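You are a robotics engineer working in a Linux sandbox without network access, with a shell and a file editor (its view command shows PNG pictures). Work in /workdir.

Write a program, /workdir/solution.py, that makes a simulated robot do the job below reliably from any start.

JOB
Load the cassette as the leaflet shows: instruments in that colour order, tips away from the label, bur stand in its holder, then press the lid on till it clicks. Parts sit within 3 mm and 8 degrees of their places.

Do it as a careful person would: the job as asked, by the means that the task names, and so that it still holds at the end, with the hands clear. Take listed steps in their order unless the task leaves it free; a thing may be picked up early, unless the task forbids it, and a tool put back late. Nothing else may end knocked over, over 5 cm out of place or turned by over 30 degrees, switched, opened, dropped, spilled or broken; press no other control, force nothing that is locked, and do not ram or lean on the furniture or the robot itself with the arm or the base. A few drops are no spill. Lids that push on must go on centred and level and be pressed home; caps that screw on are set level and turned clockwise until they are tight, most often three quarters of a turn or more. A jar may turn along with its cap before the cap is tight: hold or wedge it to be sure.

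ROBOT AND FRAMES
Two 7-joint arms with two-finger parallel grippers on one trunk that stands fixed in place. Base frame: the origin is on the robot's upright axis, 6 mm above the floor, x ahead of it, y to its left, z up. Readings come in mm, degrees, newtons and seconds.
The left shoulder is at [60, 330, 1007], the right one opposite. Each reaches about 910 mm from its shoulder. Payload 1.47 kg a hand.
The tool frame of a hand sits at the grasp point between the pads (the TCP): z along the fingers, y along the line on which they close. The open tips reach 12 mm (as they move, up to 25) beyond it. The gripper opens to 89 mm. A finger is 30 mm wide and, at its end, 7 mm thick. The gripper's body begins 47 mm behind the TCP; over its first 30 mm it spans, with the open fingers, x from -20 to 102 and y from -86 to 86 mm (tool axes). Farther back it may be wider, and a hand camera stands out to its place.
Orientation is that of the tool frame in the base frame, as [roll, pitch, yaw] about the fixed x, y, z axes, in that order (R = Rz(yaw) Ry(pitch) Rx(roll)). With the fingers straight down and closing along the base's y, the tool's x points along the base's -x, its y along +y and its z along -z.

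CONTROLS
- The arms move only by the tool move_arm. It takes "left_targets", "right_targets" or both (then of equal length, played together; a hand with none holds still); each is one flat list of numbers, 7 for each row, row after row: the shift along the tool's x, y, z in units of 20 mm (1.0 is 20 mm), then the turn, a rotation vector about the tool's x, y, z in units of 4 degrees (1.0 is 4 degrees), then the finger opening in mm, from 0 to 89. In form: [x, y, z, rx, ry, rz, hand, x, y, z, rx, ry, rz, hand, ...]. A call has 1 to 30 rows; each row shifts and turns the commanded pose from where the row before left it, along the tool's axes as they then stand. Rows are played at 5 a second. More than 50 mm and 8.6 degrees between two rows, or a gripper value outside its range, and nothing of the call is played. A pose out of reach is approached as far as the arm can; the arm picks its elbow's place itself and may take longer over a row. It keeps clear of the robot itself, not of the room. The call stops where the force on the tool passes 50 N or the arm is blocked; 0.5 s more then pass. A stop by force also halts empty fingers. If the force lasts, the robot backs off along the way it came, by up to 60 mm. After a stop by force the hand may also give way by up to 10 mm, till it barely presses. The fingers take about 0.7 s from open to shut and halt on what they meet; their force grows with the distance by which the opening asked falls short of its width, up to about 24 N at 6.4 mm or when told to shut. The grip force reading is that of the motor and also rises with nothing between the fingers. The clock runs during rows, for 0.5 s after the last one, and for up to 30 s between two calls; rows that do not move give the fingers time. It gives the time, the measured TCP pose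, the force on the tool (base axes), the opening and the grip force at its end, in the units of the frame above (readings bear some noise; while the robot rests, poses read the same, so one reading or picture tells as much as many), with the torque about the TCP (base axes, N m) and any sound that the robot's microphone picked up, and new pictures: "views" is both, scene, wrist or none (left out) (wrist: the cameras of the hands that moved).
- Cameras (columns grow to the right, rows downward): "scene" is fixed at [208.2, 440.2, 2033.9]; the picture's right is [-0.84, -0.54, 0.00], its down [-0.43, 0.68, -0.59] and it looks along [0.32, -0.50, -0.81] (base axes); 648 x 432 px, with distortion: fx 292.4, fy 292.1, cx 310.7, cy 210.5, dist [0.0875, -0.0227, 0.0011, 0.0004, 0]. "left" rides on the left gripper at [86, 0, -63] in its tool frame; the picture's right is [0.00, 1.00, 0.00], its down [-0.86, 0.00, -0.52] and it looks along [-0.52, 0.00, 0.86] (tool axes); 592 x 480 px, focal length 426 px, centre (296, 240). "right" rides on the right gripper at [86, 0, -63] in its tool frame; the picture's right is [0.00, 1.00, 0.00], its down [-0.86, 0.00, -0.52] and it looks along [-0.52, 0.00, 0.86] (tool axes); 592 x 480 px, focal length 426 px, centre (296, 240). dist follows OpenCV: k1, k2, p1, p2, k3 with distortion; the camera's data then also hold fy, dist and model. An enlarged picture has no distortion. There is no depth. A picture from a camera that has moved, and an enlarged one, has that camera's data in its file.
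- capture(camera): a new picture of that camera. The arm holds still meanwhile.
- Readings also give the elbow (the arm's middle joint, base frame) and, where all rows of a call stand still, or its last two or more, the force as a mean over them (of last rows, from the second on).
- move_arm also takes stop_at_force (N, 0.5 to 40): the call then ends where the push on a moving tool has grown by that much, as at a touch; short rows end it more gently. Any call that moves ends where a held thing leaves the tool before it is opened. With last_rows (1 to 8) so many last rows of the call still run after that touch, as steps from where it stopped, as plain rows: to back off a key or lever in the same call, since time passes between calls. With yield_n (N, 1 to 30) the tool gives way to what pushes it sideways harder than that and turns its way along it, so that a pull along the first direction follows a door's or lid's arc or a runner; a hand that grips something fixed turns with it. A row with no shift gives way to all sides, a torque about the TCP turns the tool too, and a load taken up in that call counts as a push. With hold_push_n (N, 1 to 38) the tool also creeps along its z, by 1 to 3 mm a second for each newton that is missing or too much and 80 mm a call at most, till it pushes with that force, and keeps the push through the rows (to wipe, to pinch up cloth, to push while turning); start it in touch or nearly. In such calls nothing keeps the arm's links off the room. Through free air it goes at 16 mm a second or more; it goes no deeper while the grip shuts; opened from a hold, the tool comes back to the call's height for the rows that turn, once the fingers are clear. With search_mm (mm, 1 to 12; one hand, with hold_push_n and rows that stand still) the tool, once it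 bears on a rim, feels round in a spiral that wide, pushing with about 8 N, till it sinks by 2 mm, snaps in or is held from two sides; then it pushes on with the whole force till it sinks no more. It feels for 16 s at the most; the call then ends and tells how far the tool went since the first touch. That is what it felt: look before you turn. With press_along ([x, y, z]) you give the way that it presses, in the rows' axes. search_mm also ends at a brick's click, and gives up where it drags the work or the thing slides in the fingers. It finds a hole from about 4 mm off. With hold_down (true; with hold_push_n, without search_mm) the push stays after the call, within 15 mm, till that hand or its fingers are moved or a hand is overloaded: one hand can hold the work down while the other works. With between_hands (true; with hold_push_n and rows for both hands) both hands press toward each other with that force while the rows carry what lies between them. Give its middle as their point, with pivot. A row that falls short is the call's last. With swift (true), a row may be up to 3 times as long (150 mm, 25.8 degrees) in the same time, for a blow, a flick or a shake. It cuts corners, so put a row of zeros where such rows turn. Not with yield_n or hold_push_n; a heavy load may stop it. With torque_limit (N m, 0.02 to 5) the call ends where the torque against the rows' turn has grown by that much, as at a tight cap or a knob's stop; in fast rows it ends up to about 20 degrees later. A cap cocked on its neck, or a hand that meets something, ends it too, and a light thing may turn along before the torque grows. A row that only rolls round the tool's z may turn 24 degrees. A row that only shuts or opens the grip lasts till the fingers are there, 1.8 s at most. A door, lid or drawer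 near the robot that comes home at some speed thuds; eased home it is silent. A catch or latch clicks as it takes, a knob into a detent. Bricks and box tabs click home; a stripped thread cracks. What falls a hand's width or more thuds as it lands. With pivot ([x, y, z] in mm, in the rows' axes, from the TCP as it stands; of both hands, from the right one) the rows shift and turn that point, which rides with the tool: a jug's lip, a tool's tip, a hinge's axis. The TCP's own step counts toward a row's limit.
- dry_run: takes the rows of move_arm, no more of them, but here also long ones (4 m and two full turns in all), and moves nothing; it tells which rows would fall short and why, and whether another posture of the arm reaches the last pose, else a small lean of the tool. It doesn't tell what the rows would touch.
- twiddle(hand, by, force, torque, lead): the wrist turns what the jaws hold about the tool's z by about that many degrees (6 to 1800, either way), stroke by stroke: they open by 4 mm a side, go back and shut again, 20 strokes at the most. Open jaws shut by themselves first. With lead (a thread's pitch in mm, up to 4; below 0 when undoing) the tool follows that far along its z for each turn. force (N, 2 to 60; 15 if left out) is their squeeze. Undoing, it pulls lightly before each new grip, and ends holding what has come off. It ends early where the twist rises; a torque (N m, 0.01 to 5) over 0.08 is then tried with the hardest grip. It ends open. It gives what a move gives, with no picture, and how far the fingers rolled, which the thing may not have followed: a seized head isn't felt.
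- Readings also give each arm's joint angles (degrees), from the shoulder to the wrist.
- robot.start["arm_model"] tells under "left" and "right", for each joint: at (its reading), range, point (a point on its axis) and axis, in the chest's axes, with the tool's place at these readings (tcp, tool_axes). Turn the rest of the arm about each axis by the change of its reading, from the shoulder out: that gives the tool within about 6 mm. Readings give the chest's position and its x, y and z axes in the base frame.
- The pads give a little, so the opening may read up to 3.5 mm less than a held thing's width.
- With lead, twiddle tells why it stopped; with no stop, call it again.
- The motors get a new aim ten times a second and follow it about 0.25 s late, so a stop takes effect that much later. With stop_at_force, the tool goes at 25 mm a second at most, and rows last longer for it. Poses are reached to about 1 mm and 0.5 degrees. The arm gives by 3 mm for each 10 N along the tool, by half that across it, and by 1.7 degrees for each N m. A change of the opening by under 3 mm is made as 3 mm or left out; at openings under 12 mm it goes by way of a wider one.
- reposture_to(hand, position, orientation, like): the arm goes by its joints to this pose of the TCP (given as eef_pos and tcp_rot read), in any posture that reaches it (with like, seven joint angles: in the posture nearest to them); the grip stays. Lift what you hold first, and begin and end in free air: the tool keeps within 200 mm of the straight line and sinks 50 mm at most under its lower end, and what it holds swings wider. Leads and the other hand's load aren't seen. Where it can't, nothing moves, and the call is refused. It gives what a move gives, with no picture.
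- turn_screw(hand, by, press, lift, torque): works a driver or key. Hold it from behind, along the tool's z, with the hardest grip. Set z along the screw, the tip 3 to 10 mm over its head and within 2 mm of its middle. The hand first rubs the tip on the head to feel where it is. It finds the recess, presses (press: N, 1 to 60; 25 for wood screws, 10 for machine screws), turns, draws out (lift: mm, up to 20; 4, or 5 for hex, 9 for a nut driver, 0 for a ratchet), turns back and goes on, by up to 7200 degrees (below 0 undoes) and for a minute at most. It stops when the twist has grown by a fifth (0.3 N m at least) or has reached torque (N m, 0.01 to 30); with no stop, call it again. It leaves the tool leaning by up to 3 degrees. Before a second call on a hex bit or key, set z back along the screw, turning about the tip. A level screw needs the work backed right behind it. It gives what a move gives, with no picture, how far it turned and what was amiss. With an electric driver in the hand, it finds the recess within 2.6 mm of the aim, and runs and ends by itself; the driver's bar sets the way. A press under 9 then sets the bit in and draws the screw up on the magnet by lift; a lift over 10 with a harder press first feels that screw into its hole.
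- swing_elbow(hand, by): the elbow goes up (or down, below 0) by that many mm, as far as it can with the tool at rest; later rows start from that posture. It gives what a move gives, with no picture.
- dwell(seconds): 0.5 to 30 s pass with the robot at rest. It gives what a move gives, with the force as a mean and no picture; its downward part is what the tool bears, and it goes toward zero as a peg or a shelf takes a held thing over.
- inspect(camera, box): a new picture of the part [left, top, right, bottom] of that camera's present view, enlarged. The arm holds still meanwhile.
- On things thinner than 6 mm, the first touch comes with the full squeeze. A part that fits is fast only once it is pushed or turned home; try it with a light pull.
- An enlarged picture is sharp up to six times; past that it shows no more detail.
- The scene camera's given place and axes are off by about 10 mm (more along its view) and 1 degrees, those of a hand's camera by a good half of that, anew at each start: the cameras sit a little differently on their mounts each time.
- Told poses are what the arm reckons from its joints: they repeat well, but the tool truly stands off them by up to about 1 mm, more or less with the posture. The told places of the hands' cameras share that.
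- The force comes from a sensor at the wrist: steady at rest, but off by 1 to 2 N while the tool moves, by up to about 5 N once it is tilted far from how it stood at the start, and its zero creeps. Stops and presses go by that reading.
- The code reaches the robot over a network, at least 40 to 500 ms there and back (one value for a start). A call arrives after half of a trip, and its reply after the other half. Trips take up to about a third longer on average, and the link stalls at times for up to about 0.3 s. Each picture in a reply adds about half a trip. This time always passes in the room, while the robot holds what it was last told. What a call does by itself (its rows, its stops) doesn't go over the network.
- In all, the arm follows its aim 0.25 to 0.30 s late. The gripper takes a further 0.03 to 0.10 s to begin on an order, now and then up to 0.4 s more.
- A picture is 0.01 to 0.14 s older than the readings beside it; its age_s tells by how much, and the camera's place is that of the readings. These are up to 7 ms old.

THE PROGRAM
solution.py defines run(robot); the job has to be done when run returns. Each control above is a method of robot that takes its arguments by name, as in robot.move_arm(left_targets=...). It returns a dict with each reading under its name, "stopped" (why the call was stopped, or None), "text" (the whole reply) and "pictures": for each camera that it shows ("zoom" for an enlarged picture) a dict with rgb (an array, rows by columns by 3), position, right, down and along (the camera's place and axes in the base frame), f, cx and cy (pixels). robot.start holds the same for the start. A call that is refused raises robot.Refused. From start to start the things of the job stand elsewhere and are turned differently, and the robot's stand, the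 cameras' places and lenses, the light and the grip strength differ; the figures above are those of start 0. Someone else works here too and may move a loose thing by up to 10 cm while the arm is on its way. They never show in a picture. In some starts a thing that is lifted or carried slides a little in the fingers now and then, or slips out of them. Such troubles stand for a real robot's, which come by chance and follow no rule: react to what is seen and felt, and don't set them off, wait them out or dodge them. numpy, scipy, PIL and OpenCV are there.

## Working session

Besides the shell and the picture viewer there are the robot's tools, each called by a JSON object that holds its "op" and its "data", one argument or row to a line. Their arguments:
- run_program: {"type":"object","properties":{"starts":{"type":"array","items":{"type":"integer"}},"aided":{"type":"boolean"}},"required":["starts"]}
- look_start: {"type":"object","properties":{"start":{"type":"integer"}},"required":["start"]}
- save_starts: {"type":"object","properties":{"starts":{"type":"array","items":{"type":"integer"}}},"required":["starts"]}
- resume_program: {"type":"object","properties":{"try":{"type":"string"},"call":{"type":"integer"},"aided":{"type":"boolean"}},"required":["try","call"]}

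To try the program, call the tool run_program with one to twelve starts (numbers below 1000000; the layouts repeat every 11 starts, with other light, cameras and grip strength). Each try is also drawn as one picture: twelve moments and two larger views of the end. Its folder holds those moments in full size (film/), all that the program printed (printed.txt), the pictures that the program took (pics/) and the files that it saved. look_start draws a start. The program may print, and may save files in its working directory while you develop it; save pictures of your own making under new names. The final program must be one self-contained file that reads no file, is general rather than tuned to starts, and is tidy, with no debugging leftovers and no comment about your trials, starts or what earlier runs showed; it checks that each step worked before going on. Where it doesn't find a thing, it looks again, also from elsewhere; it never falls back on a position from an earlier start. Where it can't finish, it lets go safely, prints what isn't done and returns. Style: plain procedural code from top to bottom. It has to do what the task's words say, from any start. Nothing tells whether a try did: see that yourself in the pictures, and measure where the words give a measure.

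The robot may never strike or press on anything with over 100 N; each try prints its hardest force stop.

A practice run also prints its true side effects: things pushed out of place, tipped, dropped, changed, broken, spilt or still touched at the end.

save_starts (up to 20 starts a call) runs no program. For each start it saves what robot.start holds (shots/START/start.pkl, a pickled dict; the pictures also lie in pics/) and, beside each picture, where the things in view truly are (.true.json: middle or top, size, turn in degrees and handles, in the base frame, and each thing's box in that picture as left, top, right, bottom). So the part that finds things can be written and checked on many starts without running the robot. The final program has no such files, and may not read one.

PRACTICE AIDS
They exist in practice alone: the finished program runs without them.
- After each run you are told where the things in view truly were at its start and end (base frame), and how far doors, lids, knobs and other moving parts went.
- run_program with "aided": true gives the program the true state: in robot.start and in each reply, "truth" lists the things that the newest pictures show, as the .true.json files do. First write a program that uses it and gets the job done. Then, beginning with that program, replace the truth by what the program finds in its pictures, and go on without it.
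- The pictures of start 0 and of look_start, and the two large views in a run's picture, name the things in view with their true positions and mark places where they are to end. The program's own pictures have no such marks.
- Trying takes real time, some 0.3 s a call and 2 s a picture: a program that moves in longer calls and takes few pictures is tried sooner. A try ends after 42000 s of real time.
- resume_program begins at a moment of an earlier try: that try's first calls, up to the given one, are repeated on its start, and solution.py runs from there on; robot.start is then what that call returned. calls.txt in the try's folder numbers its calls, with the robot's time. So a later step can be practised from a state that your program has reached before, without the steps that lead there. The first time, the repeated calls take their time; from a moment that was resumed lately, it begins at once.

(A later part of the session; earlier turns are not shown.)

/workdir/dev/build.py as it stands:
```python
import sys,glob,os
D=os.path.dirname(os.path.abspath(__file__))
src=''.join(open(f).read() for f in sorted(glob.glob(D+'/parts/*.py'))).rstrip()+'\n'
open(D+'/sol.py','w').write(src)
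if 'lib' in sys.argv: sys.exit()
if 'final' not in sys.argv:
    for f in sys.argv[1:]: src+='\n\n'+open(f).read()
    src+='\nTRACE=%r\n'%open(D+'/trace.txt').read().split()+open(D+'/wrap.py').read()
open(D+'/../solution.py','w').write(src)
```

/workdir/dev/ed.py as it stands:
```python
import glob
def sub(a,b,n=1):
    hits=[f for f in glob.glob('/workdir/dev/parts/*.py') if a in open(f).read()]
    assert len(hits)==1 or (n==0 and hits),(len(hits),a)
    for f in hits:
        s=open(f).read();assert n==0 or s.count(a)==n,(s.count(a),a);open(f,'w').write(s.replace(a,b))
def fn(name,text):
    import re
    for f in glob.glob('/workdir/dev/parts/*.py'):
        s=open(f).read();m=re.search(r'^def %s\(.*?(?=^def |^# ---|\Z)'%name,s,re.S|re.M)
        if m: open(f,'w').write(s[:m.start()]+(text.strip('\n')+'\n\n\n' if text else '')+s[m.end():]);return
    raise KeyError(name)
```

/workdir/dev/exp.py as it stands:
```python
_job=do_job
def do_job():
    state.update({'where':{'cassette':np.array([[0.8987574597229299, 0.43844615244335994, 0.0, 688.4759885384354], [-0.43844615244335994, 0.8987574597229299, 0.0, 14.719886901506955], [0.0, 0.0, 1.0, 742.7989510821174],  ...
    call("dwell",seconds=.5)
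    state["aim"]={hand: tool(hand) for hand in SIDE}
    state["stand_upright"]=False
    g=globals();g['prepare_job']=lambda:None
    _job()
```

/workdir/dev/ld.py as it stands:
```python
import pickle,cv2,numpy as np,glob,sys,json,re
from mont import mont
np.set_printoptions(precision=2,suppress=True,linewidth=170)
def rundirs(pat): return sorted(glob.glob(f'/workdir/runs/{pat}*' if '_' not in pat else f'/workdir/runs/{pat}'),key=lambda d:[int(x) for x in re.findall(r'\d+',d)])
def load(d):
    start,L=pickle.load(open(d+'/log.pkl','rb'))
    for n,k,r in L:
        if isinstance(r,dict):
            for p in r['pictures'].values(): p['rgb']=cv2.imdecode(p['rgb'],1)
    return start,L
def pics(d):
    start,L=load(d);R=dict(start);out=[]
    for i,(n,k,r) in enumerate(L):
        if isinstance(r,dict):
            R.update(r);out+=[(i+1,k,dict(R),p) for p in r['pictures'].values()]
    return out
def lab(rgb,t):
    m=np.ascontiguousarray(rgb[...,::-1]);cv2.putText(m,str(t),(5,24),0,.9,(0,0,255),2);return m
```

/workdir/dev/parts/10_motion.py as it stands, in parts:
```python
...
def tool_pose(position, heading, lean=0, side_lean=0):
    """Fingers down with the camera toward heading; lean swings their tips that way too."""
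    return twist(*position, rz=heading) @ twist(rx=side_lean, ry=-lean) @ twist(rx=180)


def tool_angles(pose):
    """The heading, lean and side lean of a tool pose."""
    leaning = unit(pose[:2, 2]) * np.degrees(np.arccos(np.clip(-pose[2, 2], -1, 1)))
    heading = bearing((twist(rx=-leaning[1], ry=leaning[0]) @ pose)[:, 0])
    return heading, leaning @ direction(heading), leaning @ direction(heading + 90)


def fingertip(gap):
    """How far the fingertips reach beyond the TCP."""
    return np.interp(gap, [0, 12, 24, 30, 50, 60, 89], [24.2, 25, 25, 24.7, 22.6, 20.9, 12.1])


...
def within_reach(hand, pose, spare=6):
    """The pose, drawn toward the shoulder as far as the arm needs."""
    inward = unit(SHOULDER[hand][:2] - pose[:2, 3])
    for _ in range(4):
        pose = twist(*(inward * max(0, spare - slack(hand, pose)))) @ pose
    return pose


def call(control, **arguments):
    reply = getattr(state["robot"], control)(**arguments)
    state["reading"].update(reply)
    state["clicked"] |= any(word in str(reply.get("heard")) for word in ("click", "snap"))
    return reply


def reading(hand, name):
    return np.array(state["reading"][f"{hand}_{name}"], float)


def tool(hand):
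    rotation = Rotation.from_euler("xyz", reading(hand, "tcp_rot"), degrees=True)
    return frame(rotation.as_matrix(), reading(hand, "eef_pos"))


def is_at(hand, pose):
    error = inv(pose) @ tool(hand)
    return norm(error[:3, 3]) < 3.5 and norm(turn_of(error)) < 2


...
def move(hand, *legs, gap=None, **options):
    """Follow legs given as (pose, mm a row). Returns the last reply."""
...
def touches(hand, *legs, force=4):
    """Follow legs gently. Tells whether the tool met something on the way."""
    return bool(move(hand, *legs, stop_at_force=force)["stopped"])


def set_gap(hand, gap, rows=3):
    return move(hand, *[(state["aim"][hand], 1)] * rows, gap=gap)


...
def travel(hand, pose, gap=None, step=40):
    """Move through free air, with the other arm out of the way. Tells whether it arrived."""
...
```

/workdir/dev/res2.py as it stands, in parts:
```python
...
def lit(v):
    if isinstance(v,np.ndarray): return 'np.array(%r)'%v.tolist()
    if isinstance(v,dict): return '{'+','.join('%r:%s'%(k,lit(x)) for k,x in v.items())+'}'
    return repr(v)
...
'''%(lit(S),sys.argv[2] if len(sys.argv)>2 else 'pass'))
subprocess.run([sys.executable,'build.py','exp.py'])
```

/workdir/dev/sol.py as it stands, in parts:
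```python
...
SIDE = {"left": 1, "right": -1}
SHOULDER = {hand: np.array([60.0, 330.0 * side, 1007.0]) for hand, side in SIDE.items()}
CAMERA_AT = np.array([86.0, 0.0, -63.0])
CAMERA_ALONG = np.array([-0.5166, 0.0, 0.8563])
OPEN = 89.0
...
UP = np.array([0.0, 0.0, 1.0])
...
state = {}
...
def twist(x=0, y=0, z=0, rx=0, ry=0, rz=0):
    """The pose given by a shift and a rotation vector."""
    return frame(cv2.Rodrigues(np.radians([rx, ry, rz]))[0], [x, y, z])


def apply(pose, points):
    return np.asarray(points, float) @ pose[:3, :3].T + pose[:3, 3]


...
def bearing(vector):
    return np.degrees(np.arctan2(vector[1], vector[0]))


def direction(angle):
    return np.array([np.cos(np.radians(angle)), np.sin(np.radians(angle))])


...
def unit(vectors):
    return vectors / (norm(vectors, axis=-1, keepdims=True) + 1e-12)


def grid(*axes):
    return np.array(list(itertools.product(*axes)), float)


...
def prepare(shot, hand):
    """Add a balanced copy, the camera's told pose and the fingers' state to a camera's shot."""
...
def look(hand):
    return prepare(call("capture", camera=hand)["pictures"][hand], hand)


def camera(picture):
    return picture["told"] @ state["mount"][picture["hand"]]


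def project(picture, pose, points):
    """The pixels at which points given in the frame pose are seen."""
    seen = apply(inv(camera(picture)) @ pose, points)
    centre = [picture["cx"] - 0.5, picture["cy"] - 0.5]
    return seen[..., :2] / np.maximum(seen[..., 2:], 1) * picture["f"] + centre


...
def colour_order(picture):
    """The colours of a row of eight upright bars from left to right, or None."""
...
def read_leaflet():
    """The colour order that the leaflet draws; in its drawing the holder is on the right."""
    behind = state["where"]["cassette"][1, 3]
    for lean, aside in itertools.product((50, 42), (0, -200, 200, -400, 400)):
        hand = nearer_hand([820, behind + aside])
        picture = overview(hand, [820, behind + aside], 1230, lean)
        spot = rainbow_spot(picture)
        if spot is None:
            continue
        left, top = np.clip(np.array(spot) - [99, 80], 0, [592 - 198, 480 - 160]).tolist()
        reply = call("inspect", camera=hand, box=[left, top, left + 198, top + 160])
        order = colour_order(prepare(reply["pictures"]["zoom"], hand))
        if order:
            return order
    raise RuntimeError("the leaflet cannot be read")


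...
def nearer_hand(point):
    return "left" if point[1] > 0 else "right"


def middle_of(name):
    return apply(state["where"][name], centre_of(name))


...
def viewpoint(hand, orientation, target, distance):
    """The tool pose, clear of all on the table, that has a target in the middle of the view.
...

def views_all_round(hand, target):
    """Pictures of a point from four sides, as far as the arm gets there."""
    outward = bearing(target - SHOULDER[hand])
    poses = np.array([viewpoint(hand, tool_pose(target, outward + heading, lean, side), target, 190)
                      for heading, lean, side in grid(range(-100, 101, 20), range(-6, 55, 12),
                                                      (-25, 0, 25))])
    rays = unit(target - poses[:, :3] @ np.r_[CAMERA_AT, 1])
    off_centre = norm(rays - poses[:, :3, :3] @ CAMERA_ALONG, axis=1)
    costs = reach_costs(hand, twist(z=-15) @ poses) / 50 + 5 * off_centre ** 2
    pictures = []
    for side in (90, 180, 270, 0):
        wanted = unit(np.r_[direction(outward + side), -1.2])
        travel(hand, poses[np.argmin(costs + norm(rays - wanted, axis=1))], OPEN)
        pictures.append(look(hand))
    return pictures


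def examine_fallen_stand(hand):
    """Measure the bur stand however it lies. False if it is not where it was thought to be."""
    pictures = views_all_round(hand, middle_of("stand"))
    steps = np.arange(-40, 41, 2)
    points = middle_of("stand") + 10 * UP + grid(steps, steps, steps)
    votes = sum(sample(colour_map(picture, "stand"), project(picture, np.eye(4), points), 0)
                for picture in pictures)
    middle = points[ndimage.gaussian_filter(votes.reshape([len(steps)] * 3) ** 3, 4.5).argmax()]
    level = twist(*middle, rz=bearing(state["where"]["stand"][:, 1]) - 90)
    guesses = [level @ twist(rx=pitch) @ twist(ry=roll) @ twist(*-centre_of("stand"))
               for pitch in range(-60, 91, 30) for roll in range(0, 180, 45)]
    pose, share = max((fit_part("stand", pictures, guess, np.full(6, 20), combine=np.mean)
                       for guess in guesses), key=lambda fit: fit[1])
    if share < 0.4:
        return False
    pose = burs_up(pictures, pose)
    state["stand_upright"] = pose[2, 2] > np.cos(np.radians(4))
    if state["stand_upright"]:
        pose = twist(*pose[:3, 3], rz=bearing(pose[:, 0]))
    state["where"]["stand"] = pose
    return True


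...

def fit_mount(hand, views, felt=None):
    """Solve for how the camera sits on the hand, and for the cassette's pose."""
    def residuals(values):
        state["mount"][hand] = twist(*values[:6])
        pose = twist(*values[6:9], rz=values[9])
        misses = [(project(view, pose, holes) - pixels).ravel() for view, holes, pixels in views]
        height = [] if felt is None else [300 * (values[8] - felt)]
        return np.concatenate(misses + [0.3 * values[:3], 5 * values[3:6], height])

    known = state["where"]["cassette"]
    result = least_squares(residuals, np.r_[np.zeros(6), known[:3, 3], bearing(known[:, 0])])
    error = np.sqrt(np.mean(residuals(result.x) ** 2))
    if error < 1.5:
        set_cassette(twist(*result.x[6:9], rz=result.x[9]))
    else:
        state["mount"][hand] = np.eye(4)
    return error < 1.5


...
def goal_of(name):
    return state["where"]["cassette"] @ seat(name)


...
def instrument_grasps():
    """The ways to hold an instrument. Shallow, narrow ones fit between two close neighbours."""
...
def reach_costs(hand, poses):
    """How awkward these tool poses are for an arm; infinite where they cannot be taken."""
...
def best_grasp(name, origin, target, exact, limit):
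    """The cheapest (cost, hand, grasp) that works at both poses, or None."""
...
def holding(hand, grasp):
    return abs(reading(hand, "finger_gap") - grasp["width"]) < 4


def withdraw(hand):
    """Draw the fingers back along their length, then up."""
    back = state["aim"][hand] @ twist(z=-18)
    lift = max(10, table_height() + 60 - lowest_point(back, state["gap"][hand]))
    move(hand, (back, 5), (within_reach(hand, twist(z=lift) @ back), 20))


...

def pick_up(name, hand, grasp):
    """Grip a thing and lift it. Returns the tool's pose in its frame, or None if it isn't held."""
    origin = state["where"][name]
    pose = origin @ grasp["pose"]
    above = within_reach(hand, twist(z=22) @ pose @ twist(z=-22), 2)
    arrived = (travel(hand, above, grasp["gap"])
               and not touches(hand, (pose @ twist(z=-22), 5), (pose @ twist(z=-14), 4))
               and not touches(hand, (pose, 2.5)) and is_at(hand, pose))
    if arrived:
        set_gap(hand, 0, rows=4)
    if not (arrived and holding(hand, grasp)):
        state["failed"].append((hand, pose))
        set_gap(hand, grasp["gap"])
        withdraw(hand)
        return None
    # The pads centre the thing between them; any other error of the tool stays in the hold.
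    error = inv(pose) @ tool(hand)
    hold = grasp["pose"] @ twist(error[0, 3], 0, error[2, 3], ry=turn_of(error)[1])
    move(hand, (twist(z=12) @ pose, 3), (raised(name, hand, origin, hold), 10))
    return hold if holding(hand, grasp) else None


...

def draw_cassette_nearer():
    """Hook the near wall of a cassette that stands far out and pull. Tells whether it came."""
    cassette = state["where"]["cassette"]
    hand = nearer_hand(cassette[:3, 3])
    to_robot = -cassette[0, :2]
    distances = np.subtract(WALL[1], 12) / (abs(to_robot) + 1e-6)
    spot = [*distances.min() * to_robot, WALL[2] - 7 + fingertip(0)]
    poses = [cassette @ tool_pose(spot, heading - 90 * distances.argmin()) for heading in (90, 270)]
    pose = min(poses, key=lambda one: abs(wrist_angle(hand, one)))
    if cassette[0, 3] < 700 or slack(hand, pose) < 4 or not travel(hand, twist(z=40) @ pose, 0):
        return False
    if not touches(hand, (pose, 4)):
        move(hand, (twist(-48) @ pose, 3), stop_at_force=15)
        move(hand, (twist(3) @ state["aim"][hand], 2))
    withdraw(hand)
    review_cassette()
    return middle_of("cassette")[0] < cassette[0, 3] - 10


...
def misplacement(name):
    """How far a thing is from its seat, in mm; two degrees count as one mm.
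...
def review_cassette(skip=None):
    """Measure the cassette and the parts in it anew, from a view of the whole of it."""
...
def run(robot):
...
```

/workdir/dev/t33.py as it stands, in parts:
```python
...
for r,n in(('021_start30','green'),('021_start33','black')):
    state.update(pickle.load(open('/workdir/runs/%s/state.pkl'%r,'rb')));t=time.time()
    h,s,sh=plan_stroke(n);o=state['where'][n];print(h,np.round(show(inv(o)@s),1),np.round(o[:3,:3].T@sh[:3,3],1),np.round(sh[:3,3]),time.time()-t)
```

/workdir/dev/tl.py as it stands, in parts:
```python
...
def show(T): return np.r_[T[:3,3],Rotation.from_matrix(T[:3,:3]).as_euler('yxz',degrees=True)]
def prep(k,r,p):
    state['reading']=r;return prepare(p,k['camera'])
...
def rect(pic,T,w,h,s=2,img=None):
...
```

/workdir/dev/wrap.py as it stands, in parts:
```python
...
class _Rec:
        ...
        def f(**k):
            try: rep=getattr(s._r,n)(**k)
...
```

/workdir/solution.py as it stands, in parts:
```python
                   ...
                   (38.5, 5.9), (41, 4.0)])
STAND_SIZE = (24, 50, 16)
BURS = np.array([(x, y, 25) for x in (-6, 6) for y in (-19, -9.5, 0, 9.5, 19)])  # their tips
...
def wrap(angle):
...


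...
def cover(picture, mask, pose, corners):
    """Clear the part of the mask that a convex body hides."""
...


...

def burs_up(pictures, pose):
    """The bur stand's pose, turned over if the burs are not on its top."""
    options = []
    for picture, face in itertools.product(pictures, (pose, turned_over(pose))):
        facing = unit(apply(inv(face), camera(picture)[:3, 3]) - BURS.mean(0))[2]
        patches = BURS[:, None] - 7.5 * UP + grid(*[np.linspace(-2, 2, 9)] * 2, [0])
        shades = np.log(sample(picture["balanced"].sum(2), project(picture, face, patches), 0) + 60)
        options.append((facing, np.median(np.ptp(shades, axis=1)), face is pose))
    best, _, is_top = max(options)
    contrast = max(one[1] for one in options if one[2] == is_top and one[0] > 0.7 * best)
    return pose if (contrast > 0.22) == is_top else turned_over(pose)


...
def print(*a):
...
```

```bash
cd /workdir/dev && ls ../runs/031_start40; for s in 40 79 71 93 20 78 70 65; do echo "== $s"; grep -n "left the tool\|transfer.*False\|pick_up.*None\|lower.*False\|examine.*False\|HEARD [^N]\|REFUSED\|roll_clear\|find_cassette" ../runs/031_start$s/trace.txt | cut -d: -f2- | cut -c1-130; grep transfer ../runs/031_start$s/trace.txt | awk '{printf "%s ",$3}'; echo; done
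```

```text
calls.txt
film
film.png
log.pkl
pics
printed.txt
solution.py
state.pkl
trace.txt
== 40
#4 find_cassette  -> None  [3.0s]
#169 t=376 move_arm STOP stopped in row 15 (right hand): the held thing left the tool HEARD None
#170 transfer pink right -> False  [0.0s]
#223 t=485 move_arm STOP stopped in row 8 (right hand): the held thing left the tool; HEARD None
#223  pick_up stand right -> None  [0.0s]
#223 transfer stand right -> False  [0.0s]
#295 t=670 move_arm STOP None HEARD snap
blue yellow green orange red purple pink pink black stand stand stand lid 
== 79
#4 find_cassette  -> None  [3.3s]
#257 t=482 move_arm STOP None HEARD snap
blue yellow green orange red purple purple pink black stand lid 
== 71
#4 find_cassette  -> None  [3.1s]
#74 t=168 move_arm STOP stopped in row 22 (right hand): the held thing left the tool HEARD None
#75 transfer yellow right -> False  [0.0s]
#173 t=356 move_arm STOP stopped in row 19 (right hand): the held thing left the tool HEARD None
#174 transfer purple right -> False  [0.0s]
#286 t=580 move_arm STOP None HEARD snap
blue yellow yellow green orange red purple purple pink black stand lid 
== 93
#4 find_cassette  -> None  [3.3s]
#239 t=463 move_arm STOP None HEARD snap
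blue yellow green orange red purple pink black stand lid 
== 20
#4 find_cassette  -> None  [3.1s]
#112 t=235 move_arm STOP stopped in row 18 (right hand): the held thing left the tool HEARD None
#113 transfer orange right -> False  [0.0s]
#261 t=525 move_arm STOP None HEARD snap
blue yellow green orange orange red purple pink black stand lid 
== 78
#4 find_cassette  -> None  [3.1s]
#334 t=731 move_arm STOP None HEARD snap
blue yellow yellow green green orange red red purple purple pink black stand lid 
== 70
#4 find_cassette  -> None  [6.4s]
#242 t=477 move_arm STOP None HEARD snap
blue yellow green orange red purple pink black stand lid 
== 65
#4 find_cassette  -> None  [6.4s]
#251 t=477 move_arm STOP None HEARD snap
blue yellow green orange red purple pink black stand lid 
```

```bash
cd /workdir/dev && grep "review_cassette" ../runs/031_start93/trace.txt ../runs/031_start71/trace.txt ../runs/026_start41/trace.txt | cut -c1-80; cat > res3.py <<'E'
"resume with a try's state.pkl and run only the given file as the job: res3.py rundir file"
import sys,pickle,subprocess,numpy as np
S=pickle.load(open('/workdir/runs/%s/state.pkl'%sys.argv[1],'rb'))
def lit(v):
    if isinstance(v,np.ndarray): return 'np.array(%r)'%v.tolist()
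    if isinstance(v,dict): return '{'+','.join('%r:%s'%(k,lit(x)) for k,x in v.items())+'}'
    return repr(v)
open('exp.py','w').write(open(sys.argv[2]).read()+'''
def do_job():
    state.update(%s)
    state["where"]["lid"]=twist(700,700,760)
    call("dwell",seconds=.5)
    state["aim"]={hand: tool(hand) for hand in SIDE}
    trial()
'''%(lit(S),))
subprocess.run([sys.executable,'build.py','exp.py'])
E
cat > x_tips.py <<'E'
def trial():
    for name in state["order"]:
        P=state["where"][name];tip=apply(P,[0,70,0]);hand=nearer_hand(tip)
        outward = bearing(tip - SHOULDER[hand])
        poses = np.array([viewpoint(hand, tool_pose(tip, outward + heading, lean, side), tip, 170)
                      for heading, lean, side in grid(range(-100, 101, 20), range(-18, 55, 12), (-25, 0, 25))])
        rays = unit(tip - poses[:, :3] @ np.r_[CAMERA_AT, 1])
        off_centre = norm(rays - poses[:, :3, :3] @ CAMERA_ALONG, axis=1)
        costs = reach_costs(hand, twist(z=-15) @ poses) / 50 + 5 * off_centre ** 2
        for w in ([1,0,-.9],[0,0,-1],[-1,0,-.9]):
            wanted=P[:3,:3]@unit(np.array(w,float))
            travel(hand, poses[np.argmin(costs + norm(rays - wanted, axis=1))], OPEN)
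            pic=look(hand);u,v=project(pic,np.eye(4),tip).round().astype(int).tolist()
            call("inspect",camera=hand,box=[u-74,v-60,u+74,v+60])
E
python3 res3.py 031_start93 x_tips.py
```

```text
../runs/031_start93/trace.txt:#199 review_cassette  -> None  [0.3s]
../runs/031_start93/trace.txt:#220 review_cassette  -> None  [0.3s]
../runs/031_start71/trace.txt:#80 review_cassette  -> None  [0.1s]
../runs/031_start71/trace.txt:#178 review_cassette  -> None  [0.2s]
../runs/031_start71/trace.txt:#243 review_cassette  -> None  [0.3s]
../runs/031_start71/trace.txt:#266 review_cassette  -> None  [0.3s]
../runs/026_start41/trace.txt:#64 review_cassette  -> None  [0.1s]
../runs/026_start41/trace.txt:#138 review_cassette  -> None  [0.1s]
../runs/026_start41/trace.txt:#278 review_cassette  -> None  [0.2s]
../runs/026_start41/trace.txt:#315 review_cassette  -> None  [0.2s]
../runs/026_start41/trace.txt:#338 review_cassette  -> None  [0.3s]
```

{"op": "resume_program", "data": {
  "try": "031_start93",
  "call": 199
}}

```text
start 93: the program ran to its end; ended at 507 s after 76 calls; force stops 0; side effects: none; picture: runs/032_start93/film.png
truly, at the start (base frame, mm): open instrument cassette middle [688.0, 0.0, 763.0], turned -103.0 degrees; blue mouth mirror middle [703.0, -309.0, 765.0], turned -179.0 degrees; yellow dental probe middle [610.0, -311.0, 765.0], turned 1.0 degrees; green gum probe middle [765.0, -308.0, 765.0], turned -179.0 degrees; orange spoon excavator middle [548.0, -311.0, 766.0], turned -179.0 degrees; red filling plugger middle [641.0, -312.0, 766.0], turned 1.0 degrees; purple ball burnisher middle [734.0, -310.0, 766.0], turned 1.0 degrees; pink hand scaler middle [579.0, -311.0, 766.0], turned -179.0 degrees; black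 cement spatula middle [672.0, -309.0, 766.0], turned -179.0 degrees; gold bur stand middle [809.0, -307.0, 762.0], turned 1.0 degrees; cassette lid middle [721.0, 324.0, 765.0], turned -17.0 degrees; white instrument board middle [681.0, -309.0, 756.0], turned -89.0 degrees
truly, at the end (base frame, mm): open instrument cassette middle [688.0, 0.0, 763.0], turned -103.0 degrees; blue mouth mirror middle [712.0, 105.0, 764.0], turned -104.0 degrees; yellow dental probe middle [706.0, 80.0, 764.0], turned -104.0 degrees; green gum probe middle [702.0, 56.0, 764.0], turned -104.0 degrees; orange spoon excavator middle [694.0, 32.0, 765.0], turned -103.0 degrees; red filling plugger middle [687.0, 9.0, 765.0], turned -103.0 degrees; purple ball burnisher middle [682.0, -16.0, 765.0], turned -104.0 degrees; pink hand scaler middle [679.0, -41.0, 765.0], turned -104.0 degrees; black cement spatula middle [672.0, -65.0, 765.0], turned -104.0 degrees; gold bur stand middle [809.0, -307.0, 762.0], turned 1.0 degrees; cassette lid middle [721.0, 324.0, 765.0], turned -17.0 degrees; white instrument board middle [681.0, -309.0, 756.0], turned -89.0 degrees; blue lid board middle [721.0, 324.0, 751.0], turned -107.0 degrees; teal t-shirt middle [861.0, 717.0, 748.0], its own corners (two of the hem, then the upper outer ends) [[599.0, 539.0, 747.0], [605.0, 904.0, 748.0], [993.0, 990.0, 748.0], [984.0, 441.0, 748.0]], the middle of its top edge [1085.0, 713.0, 747.0], 100% lying open
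The cassette is loaded and its lid has clicked home.
END t 506.6 calls 76 cpu 3
```

```bash
cd /workdir/dev && cat > tp.py <<'E'
from tl import *
def zooms(run,src):
    S=pickle.load(open('/workdir/runs/%s/state.pkl'%src,'rb'));state.update(S)
    return [prep(k,r,p) for i,k,r,p in pics(rundirs(run)[0]) if 'box' in k]
def facing(p,P):
    e=apply(inv(P),camera(p)[:3,3]);return np.degrees(np.arctan2(e[0],e[2]))
if __name__=='__main__':
    Z=zooms(sys.argv[1],sys.argv[2]);ims=[[],[],[]]
    for i,p in enumerate(Z):
        n=state['order'][i//3];P=state['where'][n];a=facing(p,P)
        m=lab(rect(p,P@twist(y=65,ry=a),11,27,9),'%d'%a);cv2.line(m,(99,0),(99,20),(0,255,0));cv2.line(m,(99,460),(99,490),(0,255,0))
        for y in range(40,91,10): cv2.line(m,(0,(92-y)*9),(10,(92-y)*9),(0,255,0))
        ims[i%3].append(m)
    cv2.imwrite('/tmp/a.png',np.vstack([np.hstack(r) for r in ims]))
E
python3 tp.py 032_start93 031_start93
```

```text
(no output)
```

View /tmp/a.png

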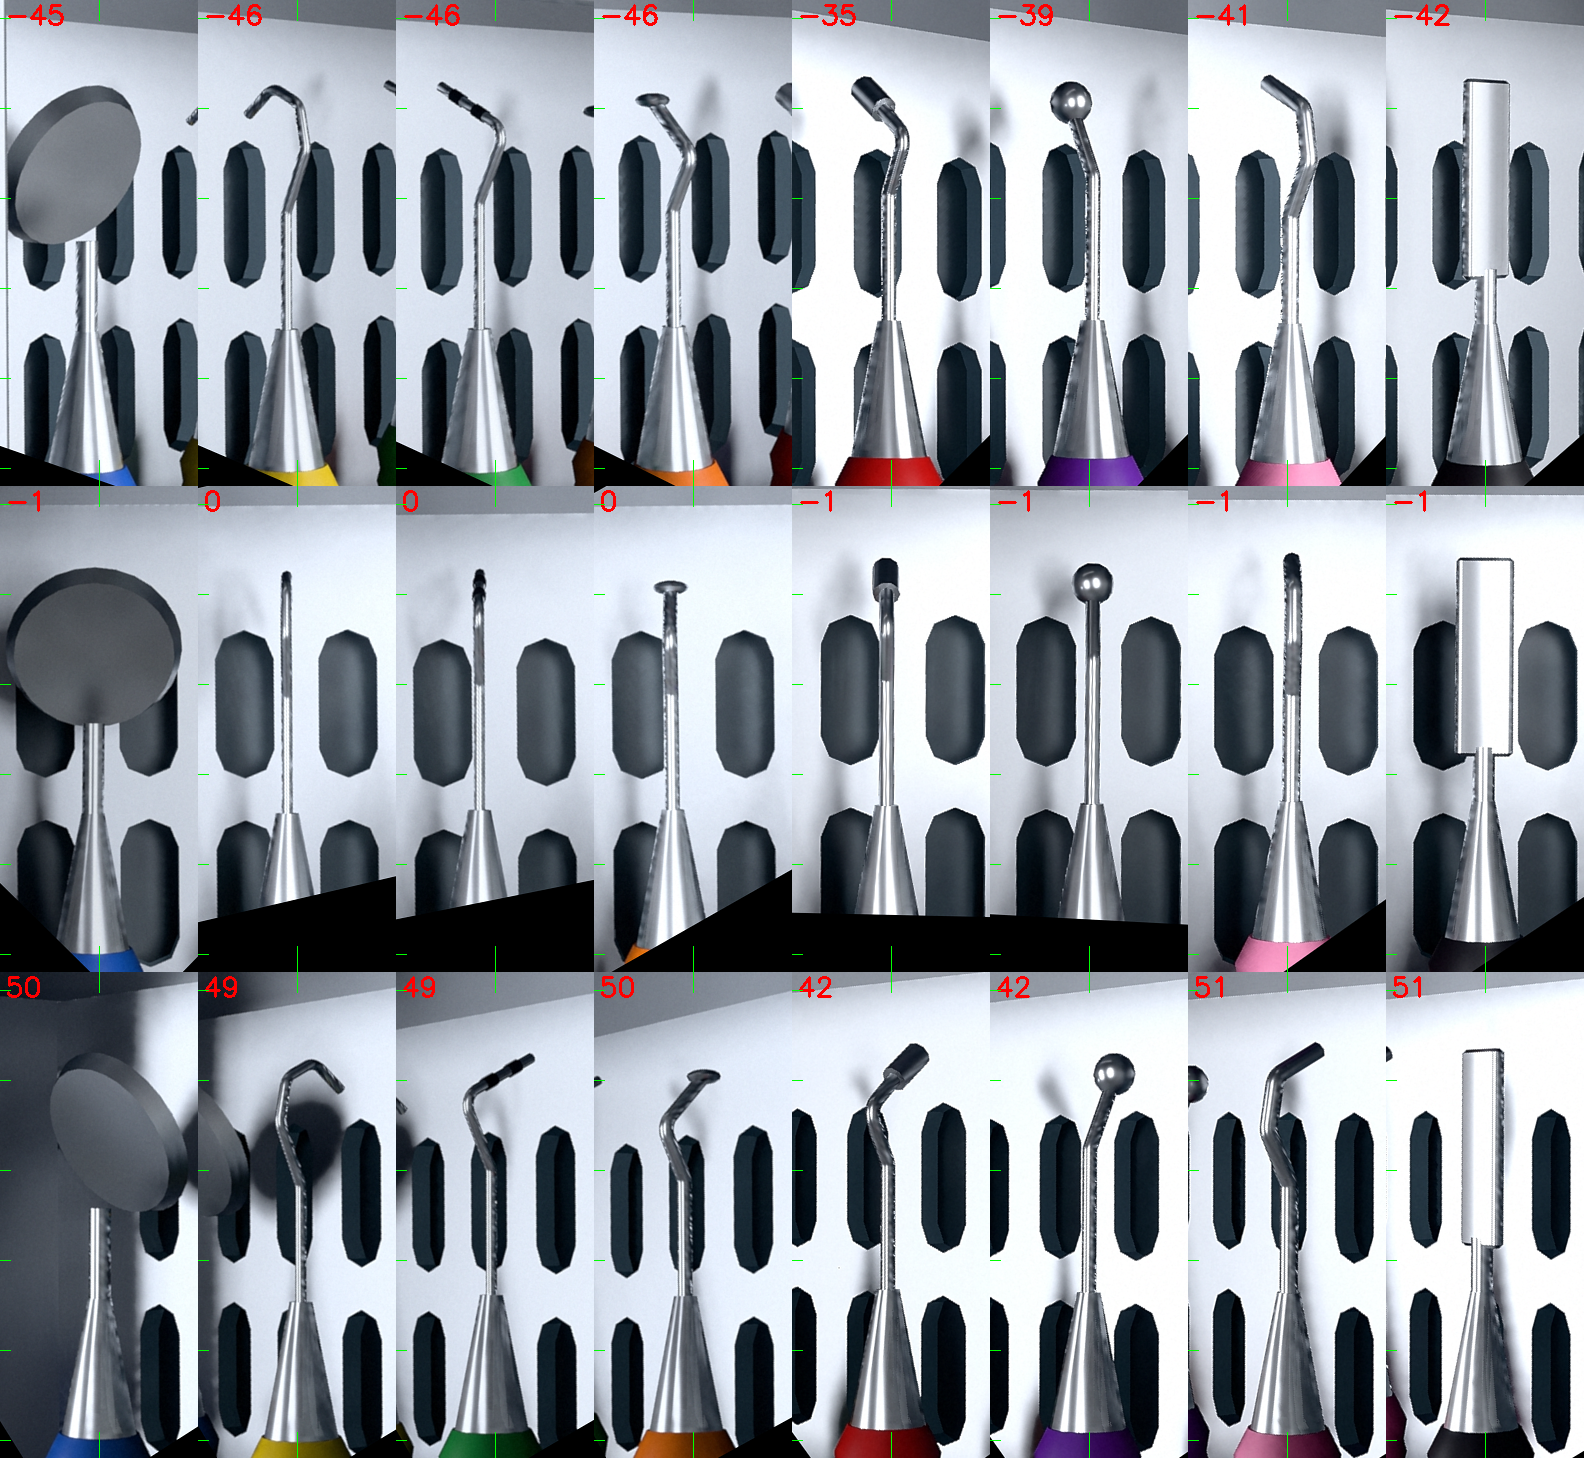

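```bash
cd /workdir/dev && cp -r parts /workdir/dev/parts_v1 && python3 build.py final && cp ../solution.py solution_v1.py && cat > /tmp/e.py <<'E'
import sys;sys.path.insert(0,'/workdir/dev')
from ed import *
sub('''STAND_SIZE = (24''','''# The steel neck and tips as y, z, radius and added half width. Bent tips belong pointing down.
NECK = [(42, 0, 3.8, 0), (54.5, 0, 1.4, 0)]
TIPS = {
    "blue": [(57, 0, 1.1, 0), (64.5, 0, 1.1, 0), (66.5, -6.3, 1.1, 1.5), (68.5, -5.2, 1.1, 6), (72, -3.2, 1.1, 8.5), (76, -0.8, 1.1, 8.5), (79.5, 1.2, 1.1, 6), (81.5, 2.3, 1.1, 1.5)],
    "yellow": [(56, 0, 0.7, 0), (68.3, 0, 0.7, 0), (75.5, 2.8, 0.7, 0), (80.3, 1.8, 0.7, 0), (82, -2.5, 0.7, 0), (79.5, -6, 0.7, 0)],
    "green": [(56, 0, 0.7, 0), (69.5, 0, 0.7, 0), (77.5, 3, 0.7, 0), (82.3, -5.5, 0.7, 0)],
    "orange": [(56, 0, 0.8, 0), (68.5, 0, 0.8, 0), (74.5, 2.5, 0.8, 0), (80.5, -3, 0.8, 0)],
    "red": [(56, 0, 0.9, 0), (70, 0, 0.9, 0), (76, 2.5, 0.9, 0), (79.5, -1.5, 1.4, 0), (81.5, -4.5, 1.4, 0)],
    "purple": [(56, 0, 0.9, 0), (72, 0, 0.9, 0), (79.5, -3.5, 0.9, 0), (80, -3.8, 2.3, 0)],
    "pink": [(56, 0, 1, 0), (67.5, 0, 1, 0), (73.5, 2.8, 1, 0), (80, 2, 1, 0), (82.5, -3.5, 1, 0)],
    "black": [(56, 0, 1.1, 0), (61, 0, 1.1, 0), (61.5, 0, 0.5, 2.6), (82.5, 0, 0.5, 2.6)]}
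STAND_SIZE = (24''')
sub('''def burs_up(''','''def edge_field(image):
    """An image's edges as vectors at twice their angle, so that it is all one which side is dark."""
    down, right = np.gradient(cv2.GaussianBlur(cv2.pyrDown(image), (0, 0), 0.7))
    return np.dstack([right ** 2 - down ** 2, 2 * right * down]) / (right ** 2 + down ** 2 + 60)[..., None]


def tip_matches(name, picture, pose, rolls):
    """How well the outline of an instrument's tip fits an enlarged picture at each of these rolls."""
    ball = unit(grid(*[(-1, -0.4, 0.4, 1)] * 3))
    joints = [radius * ball + [0, y, z] + np.sign(ball) * [width, 0, 0]
              for y, z, radius, width in NECK + TIPS[name]]
    seen, matches = edge_field(picture["grey"]), []
    for roll in rolls:
        drawing = np.full_like(picture["grey"], 60)
        for pair in zip(joints, joints[1:]):
            cover(picture, drawing, pose @ twist(ry=roll), np.concatenate(pair))
        drawn = edge_field(drawing)[9:-9, 9:-9]
        matches.append(cv2.matchTemplate(seen, drawn, cv2.TM_CCORR).max() / (norm(drawn) ** 2 + 1))
    return np.array(matches)


def burs_up(''')
E
python3 /tmp/e.py && cat > t48.py <<'E'
from tp import *
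def small(p,k=.7):
    q=dict(p,f=p['f']*k,cx=p['cx']*k,cy=p['cy']*k);q['grey']=cv2.resize(p['grey'],None,fx=k,fy=k,interpolation=cv2.INTER_AREA);q['rgb']=cv2.resize(p['rgb'],None,fx=k,fy=k,interpolation=cv2.INTER_AREA);return q
Z=[small(p) for p in zooms('032_start93','031_start93')]
R=np.arange(-180,180,4)
if __name__=='__main__':
  for i,n in enumerate(state['order']):
    t=time.time();M=np.array([tip_matches(n,p,state['where'][n],R) for p in Z[3*i:3*i+3]]);m=M.mean(0);b=R[m.argmax()]
    print(n,b,m.max().round(2),M[:,m.argmax()],'second',m[abs(wrap(R-b))>25].max().round(2),R[abs(wrap(R-b))>25][m[abs(wrap(R-b))>25].argmax()],'near',m[42:49],round(time.time()-t,1))
E
python3 t48.py
```

```text
blue 0 0.72 [0.83 0.85 0.48] second 0.6 176 near [0.63 0.67 0.71 0.72 0.69 0.65 0.62] 0.8
yellow 0 0.86 [0.88 0.87 0.83] second 0.72 -28 near [0.78 0.81 0.85 0.86 0.84 0.8  0.76] 0.8
green 0 0.89 [0.82 0.95 0.89] second 0.76 -28 near [0.82 0.84 0.87 0.89 0.87 0.83 0.81] 0.8
orange 0 0.88 [0.85 0.89 0.88] second 0.81 -28 near [0.86 0.87 0.87 0.88 0.87 0.86 0.84] 0.8
red 0 0.9 [0.83 0.97 0.91] second 0.76 28 near [0.83 0.86 0.89 0.9  0.89 0.87 0.85] 0.8
purple 0 0.91 [0.77 1.02 0.94] second 0.79 -28 near [0.87 0.89 0.91 0.91 0.89 0.87 0.83] 0.8
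pink 0 0.85 [0.74 0.99 0.81] second 0.74 28 near [0.78 0.82 0.84 0.85 0.84 0.82 0.8 ] 0.8
black -8 0.9 [0.85 0.96 0.89] second 0.9 172 near [0.89 0.9  0.9  0.88 0.87 0.86 0.85] 0.8
```

```bash
cd /workdir/dev && cat > /tmp/e.py <<'E'
import sys;sys.path.insert(0,'/workdir/dev')
from ed import *
sub('''def camera(picture):''','''def enlarge(hand, pixel):
    """A picture of the surroundings of a pixel, enlarged three times."""
    left, top = np.clip(np.round(pixel) - [99, 80], 0, [592 - 198, 480 - 160]).astype(int).tolist()
    reply = call("inspect", camera=hand, box=[left, top, left + 198, top + 160])
    return prepare(reply["pictures"]["zoom"], hand)


def camera(picture):''')
sub('''        if spot is None:
            continue
        left, top = np.clip(np.array(spot) - [99, 80], 0, [592 - 198, 480 - 160]).tolist()
        reply = call("inspect", camera=hand, box=[left, top, left + 198, top + 160])
        order = colour_order(prepare(reply["pictures"]["zoom"], hand))
''','''        order = spot and colour_order(enlarge(hand, spot))
''')
fn('views_all_round','''
def look_along(hand, ray, target):
    """A picture of a point, taken along a ray as nearly as the arm gets there."""
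    outward = bearing(target - SHOULDER[hand])
    poses = np.array([viewpoint(hand, tool_pose(target, outward + heading, lean, side), target, 190)
                      for heading, lean, side in grid(range(-100, 101, 20), range(-6, 55, 12),
                                                      (-25, 0, 25))])
    rays = unit(target - poses[:, :3] @ np.r_[CAMERA_AT, 1])
    off_centre = norm(rays - poses[:, :3, :3] @ CAMERA_ALONG, axis=1)
    costs = reach_costs(hand, twist(z=-15) @ poses) / 50 + 5 * off_centre ** 2
    travel(hand, poses[np.argmin(costs + norm(rays - unit(ray), axis=1))], OPEN)
    return look(hand)
''')
sub('''    pictures = views_all_round(hand, middle_of("stand"))
''','''    outward = bearing(middle_of("stand") - SHOULDER[hand])
    pictures = [look_along(hand, np.r_[direction(outward + side), -1.2], middle_of("stand"))
                for side in (90, 180, 270, 0)]
''')
sub('''def fit_mount(''','''def measure_roll(name):
    """How far an instrument is rolled about its axis, as its tip shows, and how well that fits."""
    pose, rolls = state["where"][name], np.arange(-180, 180, 3)
    tip = apply(pose, [0, 66, 0])
    hand, matches = nearer_hand(tip), []
    for side in (1.2, 0, -1.2):
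        picture = look_along(hand, side * pose[:3, 0] - UP, tip)
        close_up = enlarge(hand, project(picture, np.eye(4), tip))
        matches.append(tip_matches(name, close_up, pose, rolls))
    roll = rolls[np.mean(matches, axis=0).argmax()]
    # The black spatula is alike on both its faces.
    return wrap(2 * roll) / 2 if name == "black" else roll, np.mean(matches, axis=0).max()


def fit_mount(''')
sub('''def draw_cassette_nearer(''','''def roll_in_place(name, angle):
    """Turn an instrument about its axis, stroke by stroke. False if there is no room for that."""
    origin = state["where"][name]
    options = [(found[0] + strokes, strokes, found) for strokes in range(1, int(abs(angle) / 10) + 2)
               if (found := best_grasp(name, origin, origin @ twist(ry=angle / strokes), True, 40))]
    if not options:
        return False
    _, strokes, (_, hand, grasp) = min(options)
    arc = [(origin @ twist(ry=part) @ grasp["pose"], 4) for part in np.linspace(0, angle / strokes, 6)]
    for stroke in range(strokes if approach(hand, arc[0][0], grasp["gap"]) else 0):
        if stroke and touches(hand, *arc[::-1], force=6):
            break
        set_gap(hand, 0, rows=4)
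        turned = holding(hand, grasp) and not touches(hand, *arc, force=12)
        set_gap(hand, grasp["gap"], rows=4)
        if not turned:
            state["failed"].append((hand, arc[0][0]))
            break
    withdraw(hand)
    return True


def draw_cassette_nearer(''')
sub('''def pick_up(''','''def approach(hand, pose, gap):
    """Bring the open fingers down to a tool pose. Tells whether they got there without a touch."""
    return (travel(hand, within_reach(hand, twist(z=22) @ pose @ twist(z=-22), 2), gap)
            and not touches(hand, (pose @ twist(z=-22), 5), (pose @ twist(z=-14), 4))
            and not touches(hand, (pose, 2.5)) and is_at(hand, pose))


def pick_up(''')
sub('''    above = within_reach(hand, twist(z=22) @ pose @ twist(z=-22), 2)
    arrived = (travel(hand, above, grasp["gap"])
               and not touches(hand, (pose @ twist(z=-22), 5), (pose @ twist(z=-14), 4))
               and not touches(hand, (pose, 2.5)) and is_at(hand, pose))
''','''    arrived = approach(hand, pose, grasp["gap"])
''')
E
python3 /tmp/e.py && cat > t49.py <<'E'
"largest roll stroke per instrument, with earlier neighbours only / with all"
from tl import *
state['grasps']={'instrument':instrument_grasps()}
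for d in ['031_start40','031_start79','031_start78','031_start65','030_start41','016_start3','018_start22','016_start6','031_start20']:
    S=pickle.load(open('/workdir/runs/%s/state.pkl'%d,'rb'));state.update(S);W=dict(S['where']);C=W['cassette'];o=[]
    for k,n in enumerate(state['order']):
        r=[]
        for full in(0,1):
            state['where']={'cassette':C}
            for m in state['order'][:8 if full else k+1]: state['where'][m]=goal_of(m)
            P=goal_of(n);t=time.time()
            opt=[(f[0]+s,s,f) for s in (2,3,4,5,6,8,10,13,18) if (f:=best_grasp(n,P,P@twist(ry=180/s),True,40))]
            r.append('%d(%d)'%(180/min(opt)[1],min(opt)[2][0]) if opt else '-')
        o.append('/'.join(r))
    print(d,show(C)[[0,1,5]].round(),*o,round(time.time()-t,1),flush=True)
E
python3 t49.py
```

```text
031_start40 [729. -64. -78.] 22(2)/10(15) 22(7)/- 22(7)/- 18(4)/- 18(3)/- 18(3)/- 18(3)/- 18(5)/18(5) 1.0
031_start79 [690.  24. -96.] 22(1)/10(15) 18(3)/- 22(7)/- 18(3)/- 18(3)/- 18(3)/- 18(3)/- 18(5)/18(5) 1.7
031_start78 [705. 166. 176.] 13(5)/- 18(3)/- 18(3)/- 18(3)/- 18(3)/- 18(3)/- 18(3)/- 18(5)/18(5) 1.7
031_start65 [684. -69. 166.] 18(4)/- 18(4)/- 18(4)/- 18(4)/- 18(3)/- 18(3)/- 18(3)/- 18(5)/18(5) 1.9
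030_start41 [688.  15. -26.] 22(1)/10(15) 13(4)/- 13(5)/- 22(12)/- 13(8)/- 13(11)/- 13(14)/- 13(19)/13(19) 1.0
016_start3 [ 695.  -94. -111.] 22(2)/10(19) 18(3)/- 18(3)/- 18(3)/- 18(3)/- 18(3)/- 18(3)/- 18(5)/18(5) 1.6
018_start22 [603. 109.   9.] 22(1)/10(15) 18(3)/- 18(3)/- 18(3)/- 18(3)/- 18(4)/- 18(7)/- 13(7)/13(7) 1.9
016_start6 [681.  16. 172.] 10(5)/- 13(5)/- 18(3)/- 18(3)/- 18(3)/- 18(3)/- 18(3)/- 18(5)/18(5) 2.1
031_start20 [ 673.  -42. -102.] 22(1)/10(15) 18(3)/- 18(3)/- 18(3)/- 18(3)/- 18(3)/- 18(3)/- 18(5)/18(5) 1.8
```

```bash
cd /workdir/dev && echo "measure_roll roll_in_place" >> trace.txt && cat > x_roll.py <<'E'
def stroke(name,length,press):
    P=state["where"][name];hand=nearer_hand(P[:3,3])
    poses=np.array([P@twist(-length/2,0,5.4)@tool_pose([0,0,0],h,l)@twist(15*np.sign(l),0,-fingertip(0)) for h in (90,270) for l in range(0,41,4)])
    start=poses[reach_costs(hand,poses).argmin()]
    travel(hand, within_reach(hand, twist(z=40) @ start), 0)
    touches(hand, (twist(z=15) @ start, 5), (twist(z=5) @ start, 4))
    t=touches(hand, (twist(z=-4) @ start, 0.6), force=2)
    f0=reading(hand,'ft_force')
    pressed = twist(z=-press) @ state["aim"][hand]
    r=move(hand, (pressed, 0.5), (twist(*length*P[:3,0]) @ pressed, 1), stop_at_force=12)
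    print(name,t,np.round(tool_angles(start)),round(pressed[2,3]-start[2,3],1),f0,reading(hand,'ft_force'),r['stopped'],'expect',round(np.degrees(length/5.4)))
    withdraw(hand)
def trial():
    for name,length,press in (("blue",6,0),("yellow",12,0),("green",-6,.5),("orange",8,.5),("red",-12,1),("purple",3,0),("pink",-3,.5)):
        stroke(name,length,press);print(measure_roll(name))
    print(measure_roll("black"));roll_in_place("black",60);print(measure_roll("black"))
    review_cassette();print([round(misplacement(n),1) for n in state["order"]])
E
python3 res3.py 031_start93 x_roll.py
```

```text
(no output)
```

{"op": "resume_program", "data": {
  "try": "031_start93",
  "call": 199
}}

```text
start 93: the program ran to its end; ended at 648 s after 143 calls; force stops 0; side effects: none; picture: runs/033_start93/film.png
truly, at the start (base frame, mm): open instrument cassette middle [688.0, 0.0, 763.0], turned -103.0 degrees; blue mouth mirror middle [703.0, -309.0, 765.0], turned -179.0 degrees; yellow dental probe middle [610.0, -311.0, 765.0], turned 1.0 degrees; green gum probe middle [765.0, -308.0, 765.0], turned -179.0 degrees; orange spoon excavator middle [548.0, -311.0, 766.0], turned -179.0 degrees; red filling plugger middle [641.0, -312.0, 766.0], turned 1.0 degrees; purple ball burnisher middle [734.0, -310.0, 766.0], turned 1.0 degrees; pink hand scaler middle [579.0, -311.0, 766.0], turned -179.0 degrees; black cement spatula middle [672.0, -309.0, 766.0], turned -179.0 degrees; gold bur stand middle [809.0, -307.0, 762.0], turned 1.0 degrees; cassette lid middle [721.0, 324.0, 765.0], turned -17.0 degrees; white instrument board middle [681.0, -309.0, 756.0], turned -89.0 degrees
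truly, at the end (base frame, mm): open instrument cassette middle [688.0, 0.0, 763.0], turned -103.0 degrees; blue mouth mirror middle [712.0, 105.0, 764.0], turned -104.0 degrees; yellow dental probe middle [706.0, 80.0, 764.0], turned -104.0 degrees; green gum probe middle [702.0, 57.0, 764.0], turned -103.0 degrees; orange spoon excavator middle [694.0, 32.0, 765.0], turned -103.0 degrees; red filling plugger middle [687.0, 9.0, 765.0], turned -103.0 degrees; purple ball burnisher middle [681.0, -16.0, 765.0], turned -104.0 degrees; pink hand scaler middle [679.0, -41.0, 765.0], turned -104.0 degrees; black cement spatula middle [671.0, -65.0, 765.0], turned -104.0 degrees; gold bur stand middle [809.0, -307.0, 762.0], turned 1.0 degrees; cassette lid middle [721.0, 324.0, 765.0], turned -17.0 degrees; white instrument board middle [681.0, -309.0, 756.0], turned -89.0 degrees; blue lid board middle [721.0, 324.0, 751.0], turned -107.0 degrees; teal t-shirt middle [861.0, 717.0, 748.0], its own corners (two of the hem, then the upper outer ends) [[599.0, 539.0, 747.0], [605.0, 904.0, 748.0], [993.0, 990.0, 748.0], [984.0, 441.0, 748.0]], the middle of its top edge [1085.0, 713.0, 747.0], 100% lying open
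blue True [-14.   0.  -0.] -0.3 [ 0.  -0.6  1. ] [-0.3 -0.4  0.3] None expect 64
(np.int64(0), np.float32(0.6974564))
yellow True [-14.   0.  -0.] -0.1 [-0.5 -0.6  0.8] [-0.2 -0.5  0.2] None expect 127
(np.int64(0), np.float32(0.70780057))
green True [-14.   0.  -0.] -0.6 [-0.5 -0.6  1. ] [-1.1 -0.6  1.7] None expect -64
(np.int64(-3), np.float32(0.8017463))
orange True [-14.   0.  -0.] -0.6 [-0.4 -0.5  1.2] [-0.7 -0.5  0.7] None expect 85
(np.int64(-9), np.float32(0.7247619))
red True [-14.   0.  -0.] -1.8 [-0.7 -0.8  0.6] [-1.6 -2.6  3.9] None expect -127
(np.int64(-45), np.float32(0.82720095))
purple True [-14.   0.  -0.] 1.0 [0.  0.3 0.8] [-0.2  0.4 -0.2] None expect 32
(np.int64(-3), np.float32(0.81278986))
pink True [-14.   0.  -0.] 0.7 [0.  0.4 0.8] [ 0.  -0.2  2.3] None expect -32
(np.int64(3), np.float32(0.8145876))
(np.float64(-6.0), np.float32(0.84522706))
(np.float64(57.0), np.float32(0.86727047))
[np.float64(0.6), np.float64(0.5), np.float64(0.9), np.float64(0.4), np.float64(0.7), np.float64(0.7), np.float64(0.8), np.float64(1.6)]
The cassette is loaded and its lid has clicked home.
END t 648.0 calls 143 cpu 23
```

```bash
cd /workdir/dev && sed -i "s/n=state\['order'\]\[i\/\/3\]/n=state['order'][min(i\/\/3,7)]/; s/11,27,9/11,20,7/; s/y=65,ry=a/y=68,ry=a/; s/;cv2.line(m,(99,0).*//; /for y in range(40,91/d" tp.py && python3 tp.py 033_start93 031_start93
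```

```text
(no output)
```

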